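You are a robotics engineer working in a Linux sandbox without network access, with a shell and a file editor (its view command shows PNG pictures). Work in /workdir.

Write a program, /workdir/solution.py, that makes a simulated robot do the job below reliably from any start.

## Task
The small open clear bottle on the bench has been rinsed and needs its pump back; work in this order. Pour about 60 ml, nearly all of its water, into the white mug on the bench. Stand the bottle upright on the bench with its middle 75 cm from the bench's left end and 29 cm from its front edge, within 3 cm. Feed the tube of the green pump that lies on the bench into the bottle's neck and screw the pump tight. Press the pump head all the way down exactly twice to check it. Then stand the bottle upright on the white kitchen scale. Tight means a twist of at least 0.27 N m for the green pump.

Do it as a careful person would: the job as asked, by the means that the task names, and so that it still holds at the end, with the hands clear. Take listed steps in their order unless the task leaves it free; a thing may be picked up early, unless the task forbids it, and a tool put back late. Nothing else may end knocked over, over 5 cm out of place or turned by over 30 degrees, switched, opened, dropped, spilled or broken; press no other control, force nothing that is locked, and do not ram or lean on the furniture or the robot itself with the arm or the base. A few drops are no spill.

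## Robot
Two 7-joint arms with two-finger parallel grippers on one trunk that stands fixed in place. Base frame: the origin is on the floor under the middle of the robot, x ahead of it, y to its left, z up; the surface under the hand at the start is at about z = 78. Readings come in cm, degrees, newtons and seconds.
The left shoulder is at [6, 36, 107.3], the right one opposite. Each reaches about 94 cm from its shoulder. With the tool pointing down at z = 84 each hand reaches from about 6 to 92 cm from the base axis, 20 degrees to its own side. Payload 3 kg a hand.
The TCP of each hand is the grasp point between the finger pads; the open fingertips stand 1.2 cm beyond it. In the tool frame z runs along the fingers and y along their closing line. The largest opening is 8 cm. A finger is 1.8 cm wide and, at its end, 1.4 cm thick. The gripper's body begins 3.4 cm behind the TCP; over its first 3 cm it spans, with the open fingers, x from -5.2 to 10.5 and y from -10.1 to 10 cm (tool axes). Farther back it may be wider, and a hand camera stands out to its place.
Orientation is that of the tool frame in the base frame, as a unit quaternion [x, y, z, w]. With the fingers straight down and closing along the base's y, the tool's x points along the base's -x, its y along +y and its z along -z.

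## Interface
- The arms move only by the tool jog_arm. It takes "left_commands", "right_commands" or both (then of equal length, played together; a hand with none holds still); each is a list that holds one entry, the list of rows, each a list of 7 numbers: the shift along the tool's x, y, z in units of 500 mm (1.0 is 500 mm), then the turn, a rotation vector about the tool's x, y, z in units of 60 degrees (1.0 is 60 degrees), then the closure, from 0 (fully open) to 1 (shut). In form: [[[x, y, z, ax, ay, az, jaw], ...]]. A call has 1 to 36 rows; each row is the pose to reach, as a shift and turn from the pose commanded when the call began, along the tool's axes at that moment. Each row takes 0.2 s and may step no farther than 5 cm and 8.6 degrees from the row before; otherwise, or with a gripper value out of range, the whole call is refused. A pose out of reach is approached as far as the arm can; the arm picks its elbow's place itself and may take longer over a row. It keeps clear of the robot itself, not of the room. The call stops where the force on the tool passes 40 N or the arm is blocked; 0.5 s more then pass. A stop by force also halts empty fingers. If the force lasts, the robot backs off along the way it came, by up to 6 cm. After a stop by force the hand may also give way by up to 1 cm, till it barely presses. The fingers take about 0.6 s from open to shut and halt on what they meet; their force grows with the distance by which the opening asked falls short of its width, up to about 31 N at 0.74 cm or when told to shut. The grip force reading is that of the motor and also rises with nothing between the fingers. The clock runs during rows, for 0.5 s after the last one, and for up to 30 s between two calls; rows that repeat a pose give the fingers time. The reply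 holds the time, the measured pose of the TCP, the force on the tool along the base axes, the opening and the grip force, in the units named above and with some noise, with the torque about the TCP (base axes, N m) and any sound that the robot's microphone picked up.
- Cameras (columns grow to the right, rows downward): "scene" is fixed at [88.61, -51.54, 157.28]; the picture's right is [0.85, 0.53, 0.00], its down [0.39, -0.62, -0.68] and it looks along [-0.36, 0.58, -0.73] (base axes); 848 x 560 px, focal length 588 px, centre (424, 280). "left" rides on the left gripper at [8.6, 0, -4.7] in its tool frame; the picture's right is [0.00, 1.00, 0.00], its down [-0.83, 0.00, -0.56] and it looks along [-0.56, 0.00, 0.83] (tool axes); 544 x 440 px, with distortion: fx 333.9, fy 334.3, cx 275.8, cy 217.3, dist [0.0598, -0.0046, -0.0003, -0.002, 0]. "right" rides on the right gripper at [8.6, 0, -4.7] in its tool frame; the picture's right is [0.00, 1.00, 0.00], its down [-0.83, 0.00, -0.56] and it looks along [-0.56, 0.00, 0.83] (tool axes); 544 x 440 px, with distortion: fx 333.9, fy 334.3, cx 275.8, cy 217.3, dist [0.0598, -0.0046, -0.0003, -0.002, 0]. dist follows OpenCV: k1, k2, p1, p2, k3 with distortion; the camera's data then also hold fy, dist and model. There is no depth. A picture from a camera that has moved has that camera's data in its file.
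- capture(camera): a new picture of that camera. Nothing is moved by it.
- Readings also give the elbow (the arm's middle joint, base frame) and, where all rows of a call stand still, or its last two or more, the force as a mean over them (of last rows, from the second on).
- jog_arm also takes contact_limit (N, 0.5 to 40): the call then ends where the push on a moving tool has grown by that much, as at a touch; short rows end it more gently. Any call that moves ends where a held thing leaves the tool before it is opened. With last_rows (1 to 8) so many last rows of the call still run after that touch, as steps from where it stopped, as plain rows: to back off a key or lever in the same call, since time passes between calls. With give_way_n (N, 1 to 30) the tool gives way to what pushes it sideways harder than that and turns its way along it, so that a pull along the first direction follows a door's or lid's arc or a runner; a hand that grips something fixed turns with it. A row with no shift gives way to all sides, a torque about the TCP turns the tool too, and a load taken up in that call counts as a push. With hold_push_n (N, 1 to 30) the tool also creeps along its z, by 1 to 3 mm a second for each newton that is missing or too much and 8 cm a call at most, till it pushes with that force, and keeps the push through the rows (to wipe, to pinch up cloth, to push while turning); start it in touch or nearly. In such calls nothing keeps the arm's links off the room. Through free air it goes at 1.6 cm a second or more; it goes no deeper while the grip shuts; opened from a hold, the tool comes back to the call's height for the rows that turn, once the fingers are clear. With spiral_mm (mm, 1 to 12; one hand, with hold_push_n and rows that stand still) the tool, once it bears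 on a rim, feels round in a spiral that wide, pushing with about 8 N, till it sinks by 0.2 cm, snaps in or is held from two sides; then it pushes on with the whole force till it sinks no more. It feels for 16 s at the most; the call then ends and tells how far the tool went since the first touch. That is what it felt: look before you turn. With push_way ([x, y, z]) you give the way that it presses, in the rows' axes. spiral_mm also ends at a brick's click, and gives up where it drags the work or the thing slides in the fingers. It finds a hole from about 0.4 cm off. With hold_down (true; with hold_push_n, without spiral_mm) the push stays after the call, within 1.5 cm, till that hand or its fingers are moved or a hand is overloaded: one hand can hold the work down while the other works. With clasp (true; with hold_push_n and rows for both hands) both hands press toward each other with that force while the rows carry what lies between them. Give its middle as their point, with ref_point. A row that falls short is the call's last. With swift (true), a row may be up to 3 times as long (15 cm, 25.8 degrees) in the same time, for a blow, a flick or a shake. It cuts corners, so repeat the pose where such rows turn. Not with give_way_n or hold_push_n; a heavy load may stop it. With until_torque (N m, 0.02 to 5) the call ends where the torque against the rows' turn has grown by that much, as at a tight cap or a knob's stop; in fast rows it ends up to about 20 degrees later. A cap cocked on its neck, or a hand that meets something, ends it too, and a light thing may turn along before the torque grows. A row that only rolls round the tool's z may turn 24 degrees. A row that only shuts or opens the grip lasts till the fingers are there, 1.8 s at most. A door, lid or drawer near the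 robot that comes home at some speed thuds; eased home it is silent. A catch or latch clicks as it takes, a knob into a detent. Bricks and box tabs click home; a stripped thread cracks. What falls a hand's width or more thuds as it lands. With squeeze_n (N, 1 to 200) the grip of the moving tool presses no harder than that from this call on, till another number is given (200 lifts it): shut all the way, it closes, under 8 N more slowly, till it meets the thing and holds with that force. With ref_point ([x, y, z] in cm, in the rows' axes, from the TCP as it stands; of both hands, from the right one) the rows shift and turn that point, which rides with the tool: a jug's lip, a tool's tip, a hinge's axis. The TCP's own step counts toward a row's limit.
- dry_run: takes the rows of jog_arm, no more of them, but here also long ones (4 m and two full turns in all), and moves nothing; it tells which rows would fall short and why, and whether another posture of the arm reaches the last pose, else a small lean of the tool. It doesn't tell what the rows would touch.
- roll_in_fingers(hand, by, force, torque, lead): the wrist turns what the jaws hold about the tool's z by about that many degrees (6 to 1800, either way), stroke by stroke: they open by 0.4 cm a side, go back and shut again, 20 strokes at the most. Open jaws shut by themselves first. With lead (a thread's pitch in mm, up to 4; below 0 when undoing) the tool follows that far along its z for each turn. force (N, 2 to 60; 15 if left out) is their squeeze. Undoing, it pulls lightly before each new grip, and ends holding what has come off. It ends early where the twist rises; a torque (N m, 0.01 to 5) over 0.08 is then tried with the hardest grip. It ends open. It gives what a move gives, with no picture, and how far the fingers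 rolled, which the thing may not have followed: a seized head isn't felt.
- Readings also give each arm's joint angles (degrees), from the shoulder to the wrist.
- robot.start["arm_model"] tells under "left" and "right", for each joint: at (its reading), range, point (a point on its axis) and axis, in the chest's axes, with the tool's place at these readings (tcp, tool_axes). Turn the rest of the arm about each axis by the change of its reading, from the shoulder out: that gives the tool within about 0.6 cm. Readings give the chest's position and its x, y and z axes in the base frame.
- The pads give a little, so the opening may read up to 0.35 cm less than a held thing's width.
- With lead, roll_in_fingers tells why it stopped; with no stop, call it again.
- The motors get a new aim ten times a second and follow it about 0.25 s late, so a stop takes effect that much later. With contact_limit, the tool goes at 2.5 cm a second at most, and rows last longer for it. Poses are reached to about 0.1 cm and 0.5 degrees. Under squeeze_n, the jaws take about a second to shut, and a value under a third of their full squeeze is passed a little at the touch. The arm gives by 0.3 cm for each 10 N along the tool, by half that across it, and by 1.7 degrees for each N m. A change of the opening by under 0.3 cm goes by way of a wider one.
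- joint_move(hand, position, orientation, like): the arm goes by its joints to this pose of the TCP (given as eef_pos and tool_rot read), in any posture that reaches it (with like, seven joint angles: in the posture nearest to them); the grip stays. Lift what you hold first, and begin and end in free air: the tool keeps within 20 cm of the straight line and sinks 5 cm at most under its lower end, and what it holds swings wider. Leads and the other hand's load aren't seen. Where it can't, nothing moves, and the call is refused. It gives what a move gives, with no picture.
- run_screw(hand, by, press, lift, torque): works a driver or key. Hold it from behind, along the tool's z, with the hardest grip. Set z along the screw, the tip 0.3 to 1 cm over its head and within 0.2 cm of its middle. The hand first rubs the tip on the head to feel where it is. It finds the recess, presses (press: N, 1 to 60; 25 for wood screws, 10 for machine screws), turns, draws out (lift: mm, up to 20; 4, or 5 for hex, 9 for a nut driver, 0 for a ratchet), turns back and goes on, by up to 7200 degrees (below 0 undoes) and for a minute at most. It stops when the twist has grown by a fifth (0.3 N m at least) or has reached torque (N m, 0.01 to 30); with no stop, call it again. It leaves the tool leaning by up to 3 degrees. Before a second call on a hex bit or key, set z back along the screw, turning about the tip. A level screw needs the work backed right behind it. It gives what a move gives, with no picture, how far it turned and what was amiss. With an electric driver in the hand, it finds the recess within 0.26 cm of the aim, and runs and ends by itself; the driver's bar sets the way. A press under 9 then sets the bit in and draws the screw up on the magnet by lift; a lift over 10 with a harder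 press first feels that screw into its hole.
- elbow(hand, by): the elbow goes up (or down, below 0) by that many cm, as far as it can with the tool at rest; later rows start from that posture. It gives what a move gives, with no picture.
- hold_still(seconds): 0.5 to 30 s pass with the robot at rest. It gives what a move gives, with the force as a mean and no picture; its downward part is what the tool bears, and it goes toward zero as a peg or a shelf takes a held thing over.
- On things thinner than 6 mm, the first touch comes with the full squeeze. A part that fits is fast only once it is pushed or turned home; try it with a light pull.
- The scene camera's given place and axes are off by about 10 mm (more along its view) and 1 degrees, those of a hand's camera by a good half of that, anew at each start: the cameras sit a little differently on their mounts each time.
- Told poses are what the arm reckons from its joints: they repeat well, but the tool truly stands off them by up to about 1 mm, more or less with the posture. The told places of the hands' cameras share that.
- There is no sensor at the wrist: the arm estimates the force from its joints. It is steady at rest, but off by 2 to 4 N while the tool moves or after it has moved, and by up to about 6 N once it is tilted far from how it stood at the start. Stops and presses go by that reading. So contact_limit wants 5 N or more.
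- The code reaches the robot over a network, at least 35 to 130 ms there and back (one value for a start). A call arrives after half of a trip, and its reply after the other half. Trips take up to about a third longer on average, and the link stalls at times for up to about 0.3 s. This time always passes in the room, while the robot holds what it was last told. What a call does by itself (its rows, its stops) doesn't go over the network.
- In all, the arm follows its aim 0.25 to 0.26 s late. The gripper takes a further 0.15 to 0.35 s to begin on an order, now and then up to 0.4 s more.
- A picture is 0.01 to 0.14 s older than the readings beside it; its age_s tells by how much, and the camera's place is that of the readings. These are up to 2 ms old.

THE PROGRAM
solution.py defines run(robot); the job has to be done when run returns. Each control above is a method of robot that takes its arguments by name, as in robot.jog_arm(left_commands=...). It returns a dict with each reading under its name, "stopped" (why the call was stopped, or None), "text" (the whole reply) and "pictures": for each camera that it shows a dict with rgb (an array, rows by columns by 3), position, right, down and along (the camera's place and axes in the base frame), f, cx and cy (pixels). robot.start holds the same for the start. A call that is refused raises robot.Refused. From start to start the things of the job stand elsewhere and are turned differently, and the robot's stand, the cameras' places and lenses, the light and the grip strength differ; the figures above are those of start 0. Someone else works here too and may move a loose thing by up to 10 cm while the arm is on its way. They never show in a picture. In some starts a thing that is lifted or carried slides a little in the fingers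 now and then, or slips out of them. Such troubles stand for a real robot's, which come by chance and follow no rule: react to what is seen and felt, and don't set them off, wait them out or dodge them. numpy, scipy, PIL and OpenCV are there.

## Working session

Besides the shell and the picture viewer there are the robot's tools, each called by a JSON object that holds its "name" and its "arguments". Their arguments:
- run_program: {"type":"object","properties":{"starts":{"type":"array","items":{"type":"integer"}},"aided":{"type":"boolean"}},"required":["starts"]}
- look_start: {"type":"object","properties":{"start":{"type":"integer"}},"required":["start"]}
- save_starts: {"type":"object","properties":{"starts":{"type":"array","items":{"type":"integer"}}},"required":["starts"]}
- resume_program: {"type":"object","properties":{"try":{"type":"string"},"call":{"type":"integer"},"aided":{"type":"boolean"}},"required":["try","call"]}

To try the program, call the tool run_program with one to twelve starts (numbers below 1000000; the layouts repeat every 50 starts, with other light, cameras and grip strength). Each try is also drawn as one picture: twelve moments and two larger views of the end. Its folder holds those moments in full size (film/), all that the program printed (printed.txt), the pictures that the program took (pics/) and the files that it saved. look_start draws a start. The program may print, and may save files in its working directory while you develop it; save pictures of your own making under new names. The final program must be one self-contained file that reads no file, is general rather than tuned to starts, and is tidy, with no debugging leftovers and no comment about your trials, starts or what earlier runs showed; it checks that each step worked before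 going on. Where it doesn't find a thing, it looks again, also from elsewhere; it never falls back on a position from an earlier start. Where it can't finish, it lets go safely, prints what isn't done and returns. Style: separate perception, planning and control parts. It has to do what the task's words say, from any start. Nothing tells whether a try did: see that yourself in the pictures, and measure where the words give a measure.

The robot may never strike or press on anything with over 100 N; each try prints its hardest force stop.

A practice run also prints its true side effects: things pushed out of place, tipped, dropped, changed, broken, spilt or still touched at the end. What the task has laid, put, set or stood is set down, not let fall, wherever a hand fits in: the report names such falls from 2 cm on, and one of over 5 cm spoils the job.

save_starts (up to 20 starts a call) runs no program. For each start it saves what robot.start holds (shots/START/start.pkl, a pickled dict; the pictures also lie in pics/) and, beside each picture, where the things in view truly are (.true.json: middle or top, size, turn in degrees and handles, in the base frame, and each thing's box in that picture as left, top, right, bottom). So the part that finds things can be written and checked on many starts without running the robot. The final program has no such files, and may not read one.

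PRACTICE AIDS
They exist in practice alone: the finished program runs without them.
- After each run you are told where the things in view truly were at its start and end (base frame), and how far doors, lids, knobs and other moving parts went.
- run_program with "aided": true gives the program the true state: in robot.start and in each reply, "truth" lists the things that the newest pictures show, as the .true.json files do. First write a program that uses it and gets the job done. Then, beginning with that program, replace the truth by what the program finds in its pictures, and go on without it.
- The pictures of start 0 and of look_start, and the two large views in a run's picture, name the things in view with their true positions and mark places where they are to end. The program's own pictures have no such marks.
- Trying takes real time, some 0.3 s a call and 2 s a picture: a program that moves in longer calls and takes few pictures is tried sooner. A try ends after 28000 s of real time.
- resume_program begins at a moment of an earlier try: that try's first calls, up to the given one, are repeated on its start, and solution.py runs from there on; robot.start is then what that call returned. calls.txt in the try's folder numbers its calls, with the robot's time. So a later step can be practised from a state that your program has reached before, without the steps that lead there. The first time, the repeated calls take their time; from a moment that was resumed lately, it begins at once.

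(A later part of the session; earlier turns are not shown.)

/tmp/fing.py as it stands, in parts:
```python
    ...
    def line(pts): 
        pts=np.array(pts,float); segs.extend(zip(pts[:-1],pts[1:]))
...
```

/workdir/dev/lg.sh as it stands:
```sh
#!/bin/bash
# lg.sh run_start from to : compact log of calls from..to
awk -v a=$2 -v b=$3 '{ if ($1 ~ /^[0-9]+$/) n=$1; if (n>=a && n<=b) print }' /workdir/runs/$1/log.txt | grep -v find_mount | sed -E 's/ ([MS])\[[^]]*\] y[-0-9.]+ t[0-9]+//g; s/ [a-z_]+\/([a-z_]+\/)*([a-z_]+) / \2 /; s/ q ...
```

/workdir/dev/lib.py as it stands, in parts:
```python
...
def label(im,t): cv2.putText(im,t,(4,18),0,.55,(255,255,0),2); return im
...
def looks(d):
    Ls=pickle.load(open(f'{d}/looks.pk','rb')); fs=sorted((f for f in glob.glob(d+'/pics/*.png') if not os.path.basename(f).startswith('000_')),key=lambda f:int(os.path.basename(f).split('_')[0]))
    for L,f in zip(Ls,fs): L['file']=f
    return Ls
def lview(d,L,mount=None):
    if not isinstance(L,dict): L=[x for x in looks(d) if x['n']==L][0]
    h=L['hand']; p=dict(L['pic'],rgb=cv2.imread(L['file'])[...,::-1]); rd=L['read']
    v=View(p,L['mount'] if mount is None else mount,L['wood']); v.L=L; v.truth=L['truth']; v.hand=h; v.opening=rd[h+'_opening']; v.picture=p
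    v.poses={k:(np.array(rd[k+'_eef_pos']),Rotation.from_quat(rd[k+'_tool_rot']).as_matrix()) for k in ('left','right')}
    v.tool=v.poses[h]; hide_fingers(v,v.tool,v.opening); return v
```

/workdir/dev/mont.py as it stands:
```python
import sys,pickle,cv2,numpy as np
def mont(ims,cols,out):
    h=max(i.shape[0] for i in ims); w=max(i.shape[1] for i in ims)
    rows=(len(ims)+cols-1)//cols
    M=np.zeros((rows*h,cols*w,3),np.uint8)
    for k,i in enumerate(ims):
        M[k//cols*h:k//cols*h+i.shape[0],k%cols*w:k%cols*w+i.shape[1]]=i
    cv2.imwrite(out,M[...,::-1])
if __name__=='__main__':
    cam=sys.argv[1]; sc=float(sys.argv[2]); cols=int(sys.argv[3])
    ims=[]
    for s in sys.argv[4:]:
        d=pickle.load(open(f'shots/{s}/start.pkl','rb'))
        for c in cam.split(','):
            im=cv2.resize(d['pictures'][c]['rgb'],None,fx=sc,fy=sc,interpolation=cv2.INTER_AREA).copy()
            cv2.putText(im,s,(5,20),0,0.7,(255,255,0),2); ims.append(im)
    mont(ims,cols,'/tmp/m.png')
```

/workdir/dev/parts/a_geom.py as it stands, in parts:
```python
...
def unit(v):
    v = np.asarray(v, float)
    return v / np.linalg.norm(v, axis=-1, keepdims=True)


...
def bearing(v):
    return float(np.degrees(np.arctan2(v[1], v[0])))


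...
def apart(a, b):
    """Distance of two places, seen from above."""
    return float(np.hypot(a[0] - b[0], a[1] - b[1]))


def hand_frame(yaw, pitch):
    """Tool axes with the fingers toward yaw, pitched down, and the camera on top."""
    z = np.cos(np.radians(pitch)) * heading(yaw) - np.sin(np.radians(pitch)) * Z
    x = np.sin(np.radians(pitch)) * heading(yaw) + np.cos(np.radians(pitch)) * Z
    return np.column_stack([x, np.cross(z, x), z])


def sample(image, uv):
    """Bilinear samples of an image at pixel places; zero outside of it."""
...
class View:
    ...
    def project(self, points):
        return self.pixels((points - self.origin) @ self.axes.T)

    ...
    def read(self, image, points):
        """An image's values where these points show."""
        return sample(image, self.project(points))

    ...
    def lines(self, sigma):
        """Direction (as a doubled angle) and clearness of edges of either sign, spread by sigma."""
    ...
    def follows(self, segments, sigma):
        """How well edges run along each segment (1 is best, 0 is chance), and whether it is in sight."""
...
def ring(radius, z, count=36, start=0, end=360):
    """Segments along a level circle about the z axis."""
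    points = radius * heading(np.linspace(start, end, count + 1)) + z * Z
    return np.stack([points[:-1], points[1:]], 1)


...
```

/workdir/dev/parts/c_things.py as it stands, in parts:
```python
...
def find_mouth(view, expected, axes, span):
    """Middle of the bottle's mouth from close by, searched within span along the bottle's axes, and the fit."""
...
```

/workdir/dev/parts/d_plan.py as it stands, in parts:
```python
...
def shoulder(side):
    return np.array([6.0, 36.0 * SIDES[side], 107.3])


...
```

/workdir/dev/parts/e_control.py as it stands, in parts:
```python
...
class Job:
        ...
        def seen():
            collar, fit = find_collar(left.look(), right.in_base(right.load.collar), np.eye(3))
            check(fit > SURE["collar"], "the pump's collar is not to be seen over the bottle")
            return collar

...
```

View /tmp/m.png

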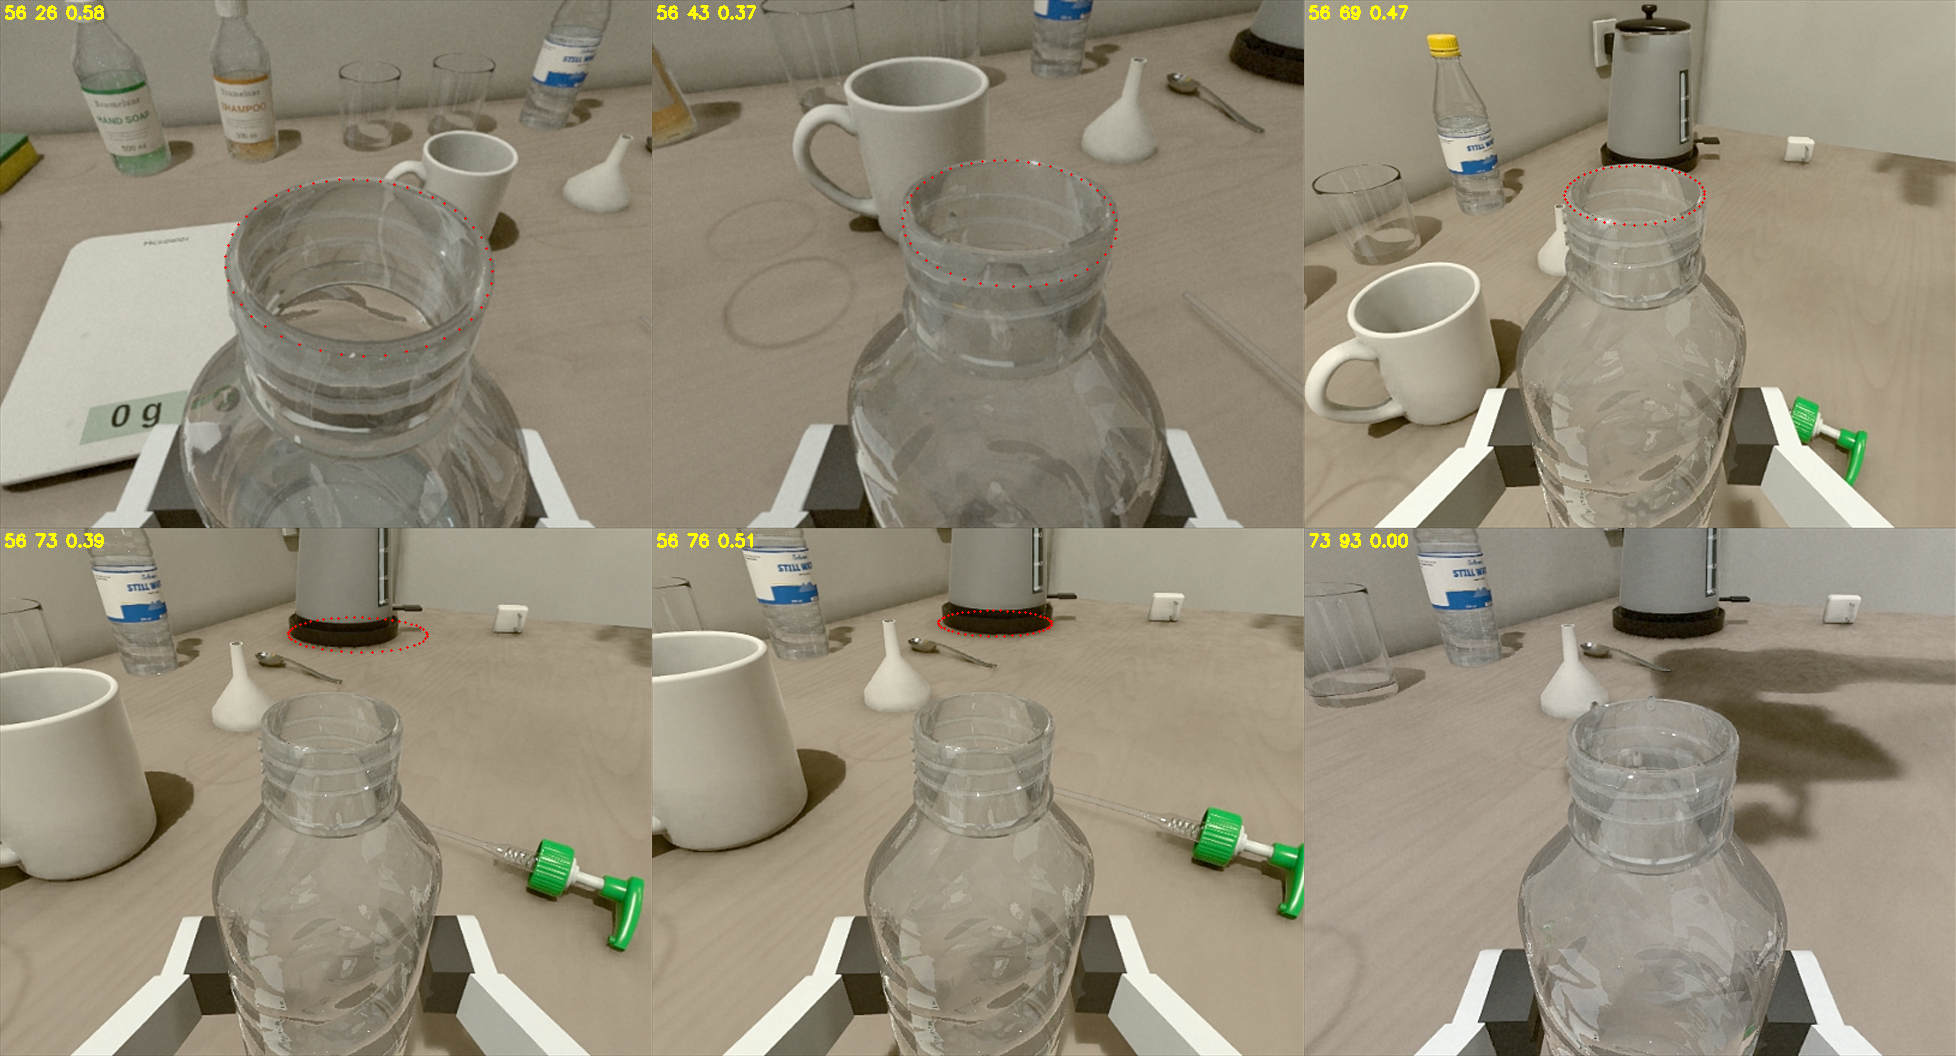

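```bash
cd /workdir && cat > /tmp/a.py <<'E'
exec(open('/workdir/dev/lib.py').read())
import re
rows=[]
for f in glob.glob('runs/01[01]*/log.txt'):
    for l in open(f):
        m=re.match(r'\d+ t\S+ (\S*) ([LR]) \d+ .*?\[([-\d. ]+)\] y(\S+) p(\S+) q \[([-\d ]+)\]',l)
        if m:
            side='left' if m[2]=='L' else 'right'; p=np.array(m[3].split(),float); A=hand_frame(float(m[4]),float(m[5])); q=np.array(m[6].split(),float)
            w=p-21*A[:,2]-shoulder(side); 
            if m[1]!='pour': rows.append((np.linalg.norm(w),np.linalg.norm(np.cross(w,A[:,2])),q[3],float(m[5]),f[5:16],m[1].split('/')[-1],m[2],p,float(m[4])))
rows.sort(key=lambda r:-r[0]); seen=set()
for r in rows:
    k=(round(r[0]),r[5])
    if k not in seen and r[0]>66: seen.add(k); print('%.1f %.1f q4=%d p%d'%r[:4],*r[4:])
E
python /tmp/a.py | head -50; W=200 dev/lg.sh 011_start55 85 120 q | grep -v "rest\|find_"| cut -c1-150; grep -n "TROUBLE" -B3 -A3 runs/011_start55/log.txt | head -20 | cut -c1-200
```

```text
81.3 76.8 q4=27 p57 011_start60 put_bottle_back R [ 63.13  15.45 103.07] -61.0
81.3 77.1 q4=26 p57 011_start60 clear_right R [ 63.16  15.63 101.62] -61.0
81.2 76.9 q4=27 p57 011_start60 look_down_on R [ 63.11  15.56 102.81] -60.0
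80.3 76.4 q4=25 p16 011_start73 clear_right R [ 72.36   2.02 105.35] 123.0
80.3 76.4 q4=25 p17 011_start73 aim_tube R [ 72.36   2.02 105.35] 123.0
80.2 76.4 q4=25 p17 011_start73 feed_tube R [ 72.34   2.04 105.34] 123.0
80.0 71.5 q4=27 p19 011_start55 put_bottle_back R [ 73.44  -8.18 103.71] 126.0
80.0 71.9 q4=25 p17 011_start55 make_room R [ 73.65  -8.08 103.92] 125.0
79.2 75.2 q4=45 p14 011_start55 screw_tight R [70.52 -0.95 90.78] 125.0
79.2 75.0 q4=45 p14 011_start55 feed_tube R [70.72 -1.14 91.97] 125.0
79.1 74.9 q4=46 p14 011_start55 seat_collar R [70.58 -1.12 91.71] 125.0
78.7 61.1 q4=34 p76 010_start60 survey L [ 70.42  21.22 120.78] -180.0
78.5 74.4 q4=50 p14 011_start55 feed_tube R [70.65 -1.21 94.76] 124.0
78.5 73.2 q4=50 p15 011_start55 aim_tube R [ 70.7   -1.23 102.98] 125.0
78.5 74.8 q4=50 p14 011_start55 screw_tight R [70.08 -1.07 90.58] 124.0
78.3 56.2 q4=27 p71 010_start60 survey L [ 68.65  23.11 121.09] 180.0
77.6 75.3 q4=56 p56 011_start55 release_bottle L [68.84 -4.78 99.35] 63.0
77.3 74.4 q4=58 p14 011_start55 screw_tight R [69.59 -1.2  90.45] 122.0
77.3 74.4 q4=58 p14 011_start55 clear_right R [69.59 -1.2  90.45] 122.0
76.3 74.5 q4=64 p14 011_start55 screw_tight R [69.93 -1.33 90.34] 118.0
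76.1 57.5 q4=56 p74 011_start50 survey L [ 62.7    8.86 121.07] -180.0
75.4 72.9 q4=68 p56 011_start73 release_bottle L [69.75  1.4  99.33] 68.0
75.2 74.1 q4=69 p14 011_start55 screw_tight R [69.79 -1.14 90.41] 115.0
74.9 55.8 q4=63 p74 011_start55 survey L [ 62.92  13.22 121.05] -180.0
74.6 66.3 q4=78 p64 011_start60 look_down_on R [ 60.61   3.74 104.35] -86.0
73.9 54.7 q4=67 p74 011_start56 survey L [ 61.85  13.45 121.05] 179.0
73.4 53.8 q4=69 p74 011_start60 survey L [ 62.87  18.34 121.12] 180.0
73.4 70.6 q4=75 p14 011_start51 screw_tight R [60.62  5.42 90.45] 130.0
72.7 69.7 q4=77 p14 011_start51 seat_collar R [60.32  4.78 91.57] 130.0
72.5 69.4 q4=77 p14 011_start51 feed_tube R [60.25  4.46 92.02] 130.0
72.5 69.4 q4=78 p15 011_start51 feed_tube R [60.31  4.42 92.01] 130.0
72.4 70.2 q4=78 p14 011_start51 screw_tight R [60.39  5.16 90.47] 128.0
72.3 70.4 q4=79 p15 011_start51 clear_right R [60.46  5.57 90.38] 127.0
71.9 67.8 q4=78 p13 011_start51 aim_tube R [ 60.37   4.42 103.17] 130.0
71.5 68.9 q4=81 p14 011_start51 screw_tight R [58.62  5.14 90.33] 130.0
71.1 69.2 q4=83 p14 011_start51 clear_right R [58.67  5.81 90.36] 128.0
70.5 68.7 q4=84 p14 011_start51 screw_tight R [58.63  5.14 90.45] 127.0
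70.2 62.3 q4=86 p74 011_start73 look_down_on R [ 63.55  -9.96 102.5 ] -180.0
69.9 66.5 q4=86 p14 011_start50 clear_right R [61.28 -3.09 90.34] 125.0
69.5 66.4 q4=87 p14 011_start50 screw_tight R [61.23 -3.28 90.4 ] 124.0
69.2 69.2 q4=91 p56 011_start73 look_down_on L [72.05 10.   99.27] -95.0
68.9 64.7 q4=88 p14 010_start50 feed_tube R [60.55 -4.85 91.68] 126.0
68.9 64.5 q4=88 p15 011_start50 seat_collar R [60.72 -5.27 92.06] 126.0
68.6 67.9 q4=90 p14 011_start51 clear_right R [59.07  4.59 90.62] 121.0
68.6 65.2 q4=87 p8 011_start55 set_down L [70.43 -1.04 84.48] 28.0
68.6 65.2 q4=87 p8 011_start55 release_bottle L [70.43 -1.04 84.48] 28.0
68.5 64.9 q4=89 p14 011_start50 screw_tight R [60.13 -4.48 90.37] 125.0
68.5 64.7 q4=89 p14 010_start50 feed_tube R [60.35 -4.47 91.73] 125.0
68.4 64.9 q4=90 p14 011_start50 clear_right R [60.48 -5.09 90.31] 124.0
68.1 65.5 q4=93 p56 011_start56 release_bottle R [57.85  3.22 99.29] -60.0
85 LOOK feed_tube left B[70.7 -1. 84.4] y-4.0 t0 P[ 67.7 -23.8 98.8] y70.0 t0 H[ 68.3 -23.8 107.3] now-0.0
87 LOOK see_pump right B[70.7 -1. 84.4] y-4.0 t0 P[ 67.7 -23.8 98.8] y70.0 t0 H[ 68.3 -23.8 107.3] now-0.0
88 t120.9 feed_tube R 8 [ 70.65 -1.16 104.37] y125 p12 q [ 6 60 13 49 61 103 68] F [-0.1, -1.2, -2.1] op 2.73 44.5 
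90 LOOK see_pump right B[70.7 -0.9 84.4] y-4.0 t0 P[70.4 -0.9 99.2] y125.0 t2 H[ 70.9 -0.7 107.6] now-0.0
91 t123.3 aim_tube R 3 {'cl': 6} [ 70.75 -1.19 103.03] y124 p12 q [ 6 61 13 49 60 103 67] F [-0.8, -0.9, -1.5] op 2.73 44.4 
93 LOOK aim_tube left B[70.7 -0.9 84.4] y-4.0 t0 P[70.6 -1. 97.8] y125.0 t2 H[ 71. -0.7 106.3] now-0.0
94 t125.2 aim_tube R 1 {'cl': 6} [ 70.7 -1.23 102.98] y125 p15 q [ 6 60 12 50 59 102 66] F [-0.1, -1.1, -2.5] op 2.73 44.4 
96 LOOK aim_tube left B[70.7 -0.9 84.4] y-4.0 t0 P[70.7 -1.1 97.8] y125.0 t1 H[ 70.8 -0.7 106.3] now-0.0
97 t130.3 feed_tube R 17 {'cl': 6} [70.65 -1.21 94.76] y124 p14 q [ 7 66 12 50 58 99 61] F [0.1, -0.8, -0.5] op 2.73 44.1 
98 t133.3 feed_tube R 12 {'cl': 6} [70.72 -1.14 91.97] y125 p14 q [ 7 71 12 45 57 100 60] F [-0.4, -1.0, -0.2] op 2.73 43.9 
100 LOOK seat_collar left B[70.7 -0.9 84.4] y-4.0 t0 P[70.7 -1.1 86.7] y125.0 t0 H[70.9 -0.6 95.2] now-0.0
101 t135.3 seat_collar R 1 [70.58 -1.12 91.71] y125 p14 q [ 7 70 12 46 57 100 60] F [-0.1, -1.3, -0.9] op 2.73 44.1 
102 t138.0 seat_collar R 13 {'cl': 6} [70.71 -1.06 90.84] y124 p14 q [ 7 71 12 45 57 99 60] F [1.4, -1.2, -0.6] op 2.73 44.1 STOP row 11 (right hand):
104 LOOK seat_collar left B[70.7 -0.9 84.4] y-4.0 t0 P[70.7 -0.9 85.6] y124.0 t0 H[70.9 -0.5 94.1] now-0.0
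106 LOOK see_mouth left B[70.7 -0.9 84.4] y-4.0 t0 P[70.7 -0.9 85.6] y124.0 t0 H[70.9 -0.5 94.1] now-0.0
107 t144.4 screw_tight R 15 {'until_torque': 0.3, 'sq': 30} [70.68 -1.08 90.75] y68 p14 q [ 3 40 21 102 109 44 32] F [-0.9, -1.8, -0.9] op 2.76 27.1 
109 t146.7 screw_tight R 1 {'sq': 200} [70.67 -1.05 90.75] y68 p14 q [ 3 40 21 102 110 44 31] F [0.7, -1.7, -1.1] op 4.67 0.0 
111 t150.6 screw_tight R 9 [70.82 -1.2 90.67] y124 p14 q [ 6 73 14 43 55 99 61] F [0.6, -2.0, -1.6] op 4.67 0.0 
113 LOOK see_mouth left B[70.7 -0.9 84.4] y-4.0 t0 P[70.7 -0.9 85.6] y68.0 t0 H[71.2 -0.9 94.1] now-0.0
114 t153.6 screw_tight R 1 {'sq': 30} [70.85 -1.2 90.67] y124 p14 q [ 6 73 14 43 55 99 61] F [0.7, -1.7, 0.7] op 2.77 29.3 
115 t157.2 screw_tight R 15 {'until_torque': 0.3, 'sq': 30} [70.46 -1.38 90.6 ] y68 p14 q [ 2 40 22 102 109 44 31] F [3.6, 1.2, 0.2] op 2.77 29.8 
117 t159.7 screw_tight R 1 {'sq': 200} [70.37 -1.44 90.6 ] y68 p14 q [ 2 40 22 103 109 44 31] F [1.3, -1.5, -0.5] op 4.67 0.1 
119 t163.6 screw_tight R 9 [70.62 -1.04 90.79] y124 p14 q [ 6 72 14 46 54 98 60] F [0.0, -1.5, -1.6] op 4.67 0.1 
256-244 rest screw_tight/twist TL [0.33, 0.54, 0.13] TR [-0.02, -0.13, -0.58] FL [-1.2, -2.5, 1.1] FR [-0.8, 0.8, -1.9]
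257-245 t344.2 screw_tight R 1 {'squeeze_n': 200} [69.59 -1.2  90.45] y122 p14 q [-1 67 26 58 46 90 59] F [0.7, -0.5, -1.8] op 4.59 0.0  
258-246 rest screw_tight/twist TL [0.26, 0.33, -0.14] TR [-0.04, 0.05, -0.15] FL [-2.4, -1.5, 0.8] FR [0.6, -0.5, -1.8]
259:!!!!! TROUBLE Missed('the pump does not get tight') 
260-247 t346.7 _let_go2/let_go/clear_right R 1 {'squeeze_n': 200} [69.59 -1.2  90.45] y122 p14 q [-1 67 26 58 46 90 59] F [0.6, -0.5, -1.8] op 8.0 0.2  
261-248 t349.3 _let_go2/let_go/clear_right R 23  [ 73.79  -8.04 103.92] y124 p16 q [  0  73  25  27  46 110  75] F [0.3, -1.2, -1.3] op 8.0 0.0  
262-249 t351.9 _let_go2/let_go/put_bottle_back L 10  [70.56 -0.68 89.12] y-42 p-0 q [ -4  46  32 107 154  53  -8] F [-2.6, -2.3, 0.5] op 4.09 38.6  
--
266-253 t366.6 _let_go2/let_go/put_bottle_back L 9  [ 49.94  41.98 117.91] y180 p90 q [-20 -22  11 125   4  76 -12] F [0.2, -1.9, -2.8] op 8.0 0.2  
267-254 t367.4 _let_go2/let_go/put_bottle_back R 18  [ 73.77  -8.01 103.9 ] y124 p16 q [  0  74  23  24  47 111  75] F [0.0, -1.1, -2.6] op 8.0 0.0  
268-255 t368.2 screw_tight/hold_bottle/take_bottle/look_down_on/make_room R 18  [ 73.65  -8.08 103.92] y125 p17 q [  0  74  23  25  46 111  75] F [0.3, -0.8, -2.1] op 8.0 0.0  
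269:!!!!! TROUBLE Missed('the right arm fell short') 
270-256 t369.0 _let_go2/let_go/clear_right R 18  [ 73.66  -8.07 103.84] y125 p17 q [  0  72  23  27  46 110  74] F [-0.2, -1.1, -2.0] op 8.0 0.0  
271-257 t369.7 _let_go2/let_go/put_bottle_back R 18  [ 73.59  -8.09 103.89] y125 p18 q [  1  74  23  24  46 111  75] F [-0.2, -0.6, -1.9] op 8.0 0.0  
272-258 t370.6 screw_tight/hold_bottle/take_bottle/look_down_on/make_room R 18  [ 73.53  -8.15 103.8 ] y125 p18 q [  0  74  25  23  43 111  75] F [-0.4, -0.2, -1.9] op 8.0 0.0  
273:!!!!! TROUBLE Missed('the right arm fell short') 
274-259 t371.4 _let_go2/let_go/clear_right R 18  [ 73.45  -8.18 103.8 ] y126 p19 q [  0  73  26  26  43 111  74] F [-0.5, 0.1, -1.9] op 8.0 0.1  
275-260 t372.2 _let_go2/let_go/put_bottle_back R 18  [ 73.44  -8.18 103.71] y126 p19 q [ -1  72  26  27  42 110  73] F [-0.7, 0.1, -1.8] op 8.0 0.0  
```

```bash
cd /workdir && cat > /tmp/a.py <<'E'
exec(open('/workdir/dev/lib.py').read())
items=[]
for d in sorted(glob.glob('runs/011*')):
    k=0; last=None
    for L in looks(d):
        for f in L.get('found',[]):
            if f[0]=='find_mouth':
                T=L['truth']['clear bottle']; key=(L['hand'],tuple(np.round(L['read'][L['hand']+'_eef_pos'],0)),round(L['read'][L['hand']+'_opening']))
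                if key!=last and k<16: items.append((d,L,f)); k+=1
                last=key
pickle.dump(items,open('/tmp/items.pk','wb')); print(len(items))
Hs=np.arange(-6,0.3,0.1); Ws=np.arange(0.9,2.7,0.025); acc={}
R=np.arange(0.9,1.45,0.025); Zs=np.arange(-2.2,0.2,0.04); rings={k:[] for k in ('near','far')}
for d,L,f in items:
    T=L['truth']['clear bottle']
    if T['tilt']>1: continue
    v=lview(d,L); m,q=find_mouth(v,np.array(T['centre'])+6.39*Z,np.eye(3),[.08,.08,.08])
    ahead=unit((m-v.origin)*(1,1,0)); side=np.cross(Z,ahead); D=apart(m,v.origin); eye=bearing(-ahead)
    for k,(a,b) in (('near',(-60,60)),('far',(120,240))):
        S=np.array([[ring(r,z,12,eye+a,eye+b) for z in Zs] for r in R]); val,seen=v.follows(m+S,1); rings[k].append((val*seen).mean(-1))
    if v.opening<6:
        # response to steep lines vs lateral offset and height (plane through the axis)
        out=[]
        for sg in(1,-1):
            P=m+Hs[:,None,None]*Z+sg*Ws[None,:,None]*side
            uv=v.project(P); fld=sample(v.lines(1),uv); out.append(np.hypot(fld[...,0],fld[...,1])*(fld[...,0]>-.3*np.hypot(fld[...,0],fld[...,1])))
        acc.setdefault((round(v.opening*3)/3,L['hand'] if 0 else round(np.degrees(np.arcsin(-v.tool[1][2,2]))/8)),[]).append(np.mean(out,0))
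ims=[]
for k in sorted(acc):
    a=np.mean(acc[k],0)[::-1]; im=cv2.resize((np.clip(a,0,1)*255).astype(np.uint8),(360,630),interpolation=cv2.INTER_NEAREST); im=np.dstack([im]*3).copy()
    for h in range(0,7): cv2.line(im,(0,int((0.25+h)*100)),(12,int((0.25+h)*100)),(255,0,0),2)
    for w in (1,1.5,2,2.5): cv2.line(im,(int((w-.9)*200+2),618),(int((w-.9)*200+2),630),(255,0,0),2)
    ims.append(label(im,f'op {k[0]:.1f} p{k[1]*8} n{len(acc[k])}'))
for k in rings:
    a=np.mean(rings[k],0).T[::-1]; im=cv2.resize((np.clip(a/.7,0,1)*255).astype(np.uint8),(360,630),interpolation=cv2.INTER_NEAREST); ims.append(label(np.dstack([im]*3).copy(),k))
    a=np.mean(rings[k],0); print(k,[(round(Zs[j],2),round(R[a[:,j].argmax()],2),round(a[:,j].max(),2)) for j in range(1,len(Zs)-1) if a[:,j].max()>=max(a[:,j-1].max(),a[:,j+1].max(),.3)])
mont(ims,5,'/tmp/m.png')
E
python /tmp/a.py
```

```text
60
near [(np.float64(-1.84), np.float64(0.9), np.float64(0.45)), (np.float64(-1.6), np.float64(1.18), np.float64(0.54)), (np.float64(-1.32), np.float64(1.28), np.float64(0.48)), (np.float64(-0.68), np.float64(1.2), np.float64(0.42)), (np.float64(-0.32), np.float64(1.2), np.float64(0.4)), (np.float64(-0.04), np.float64(1.05), np.float64(0.47))]
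far [(np.float64(-1.36), np.float64(0.9), np.float64(0.4)), (np.float64(0.0), np.float64(1.18), np.float64(0.58))]
```

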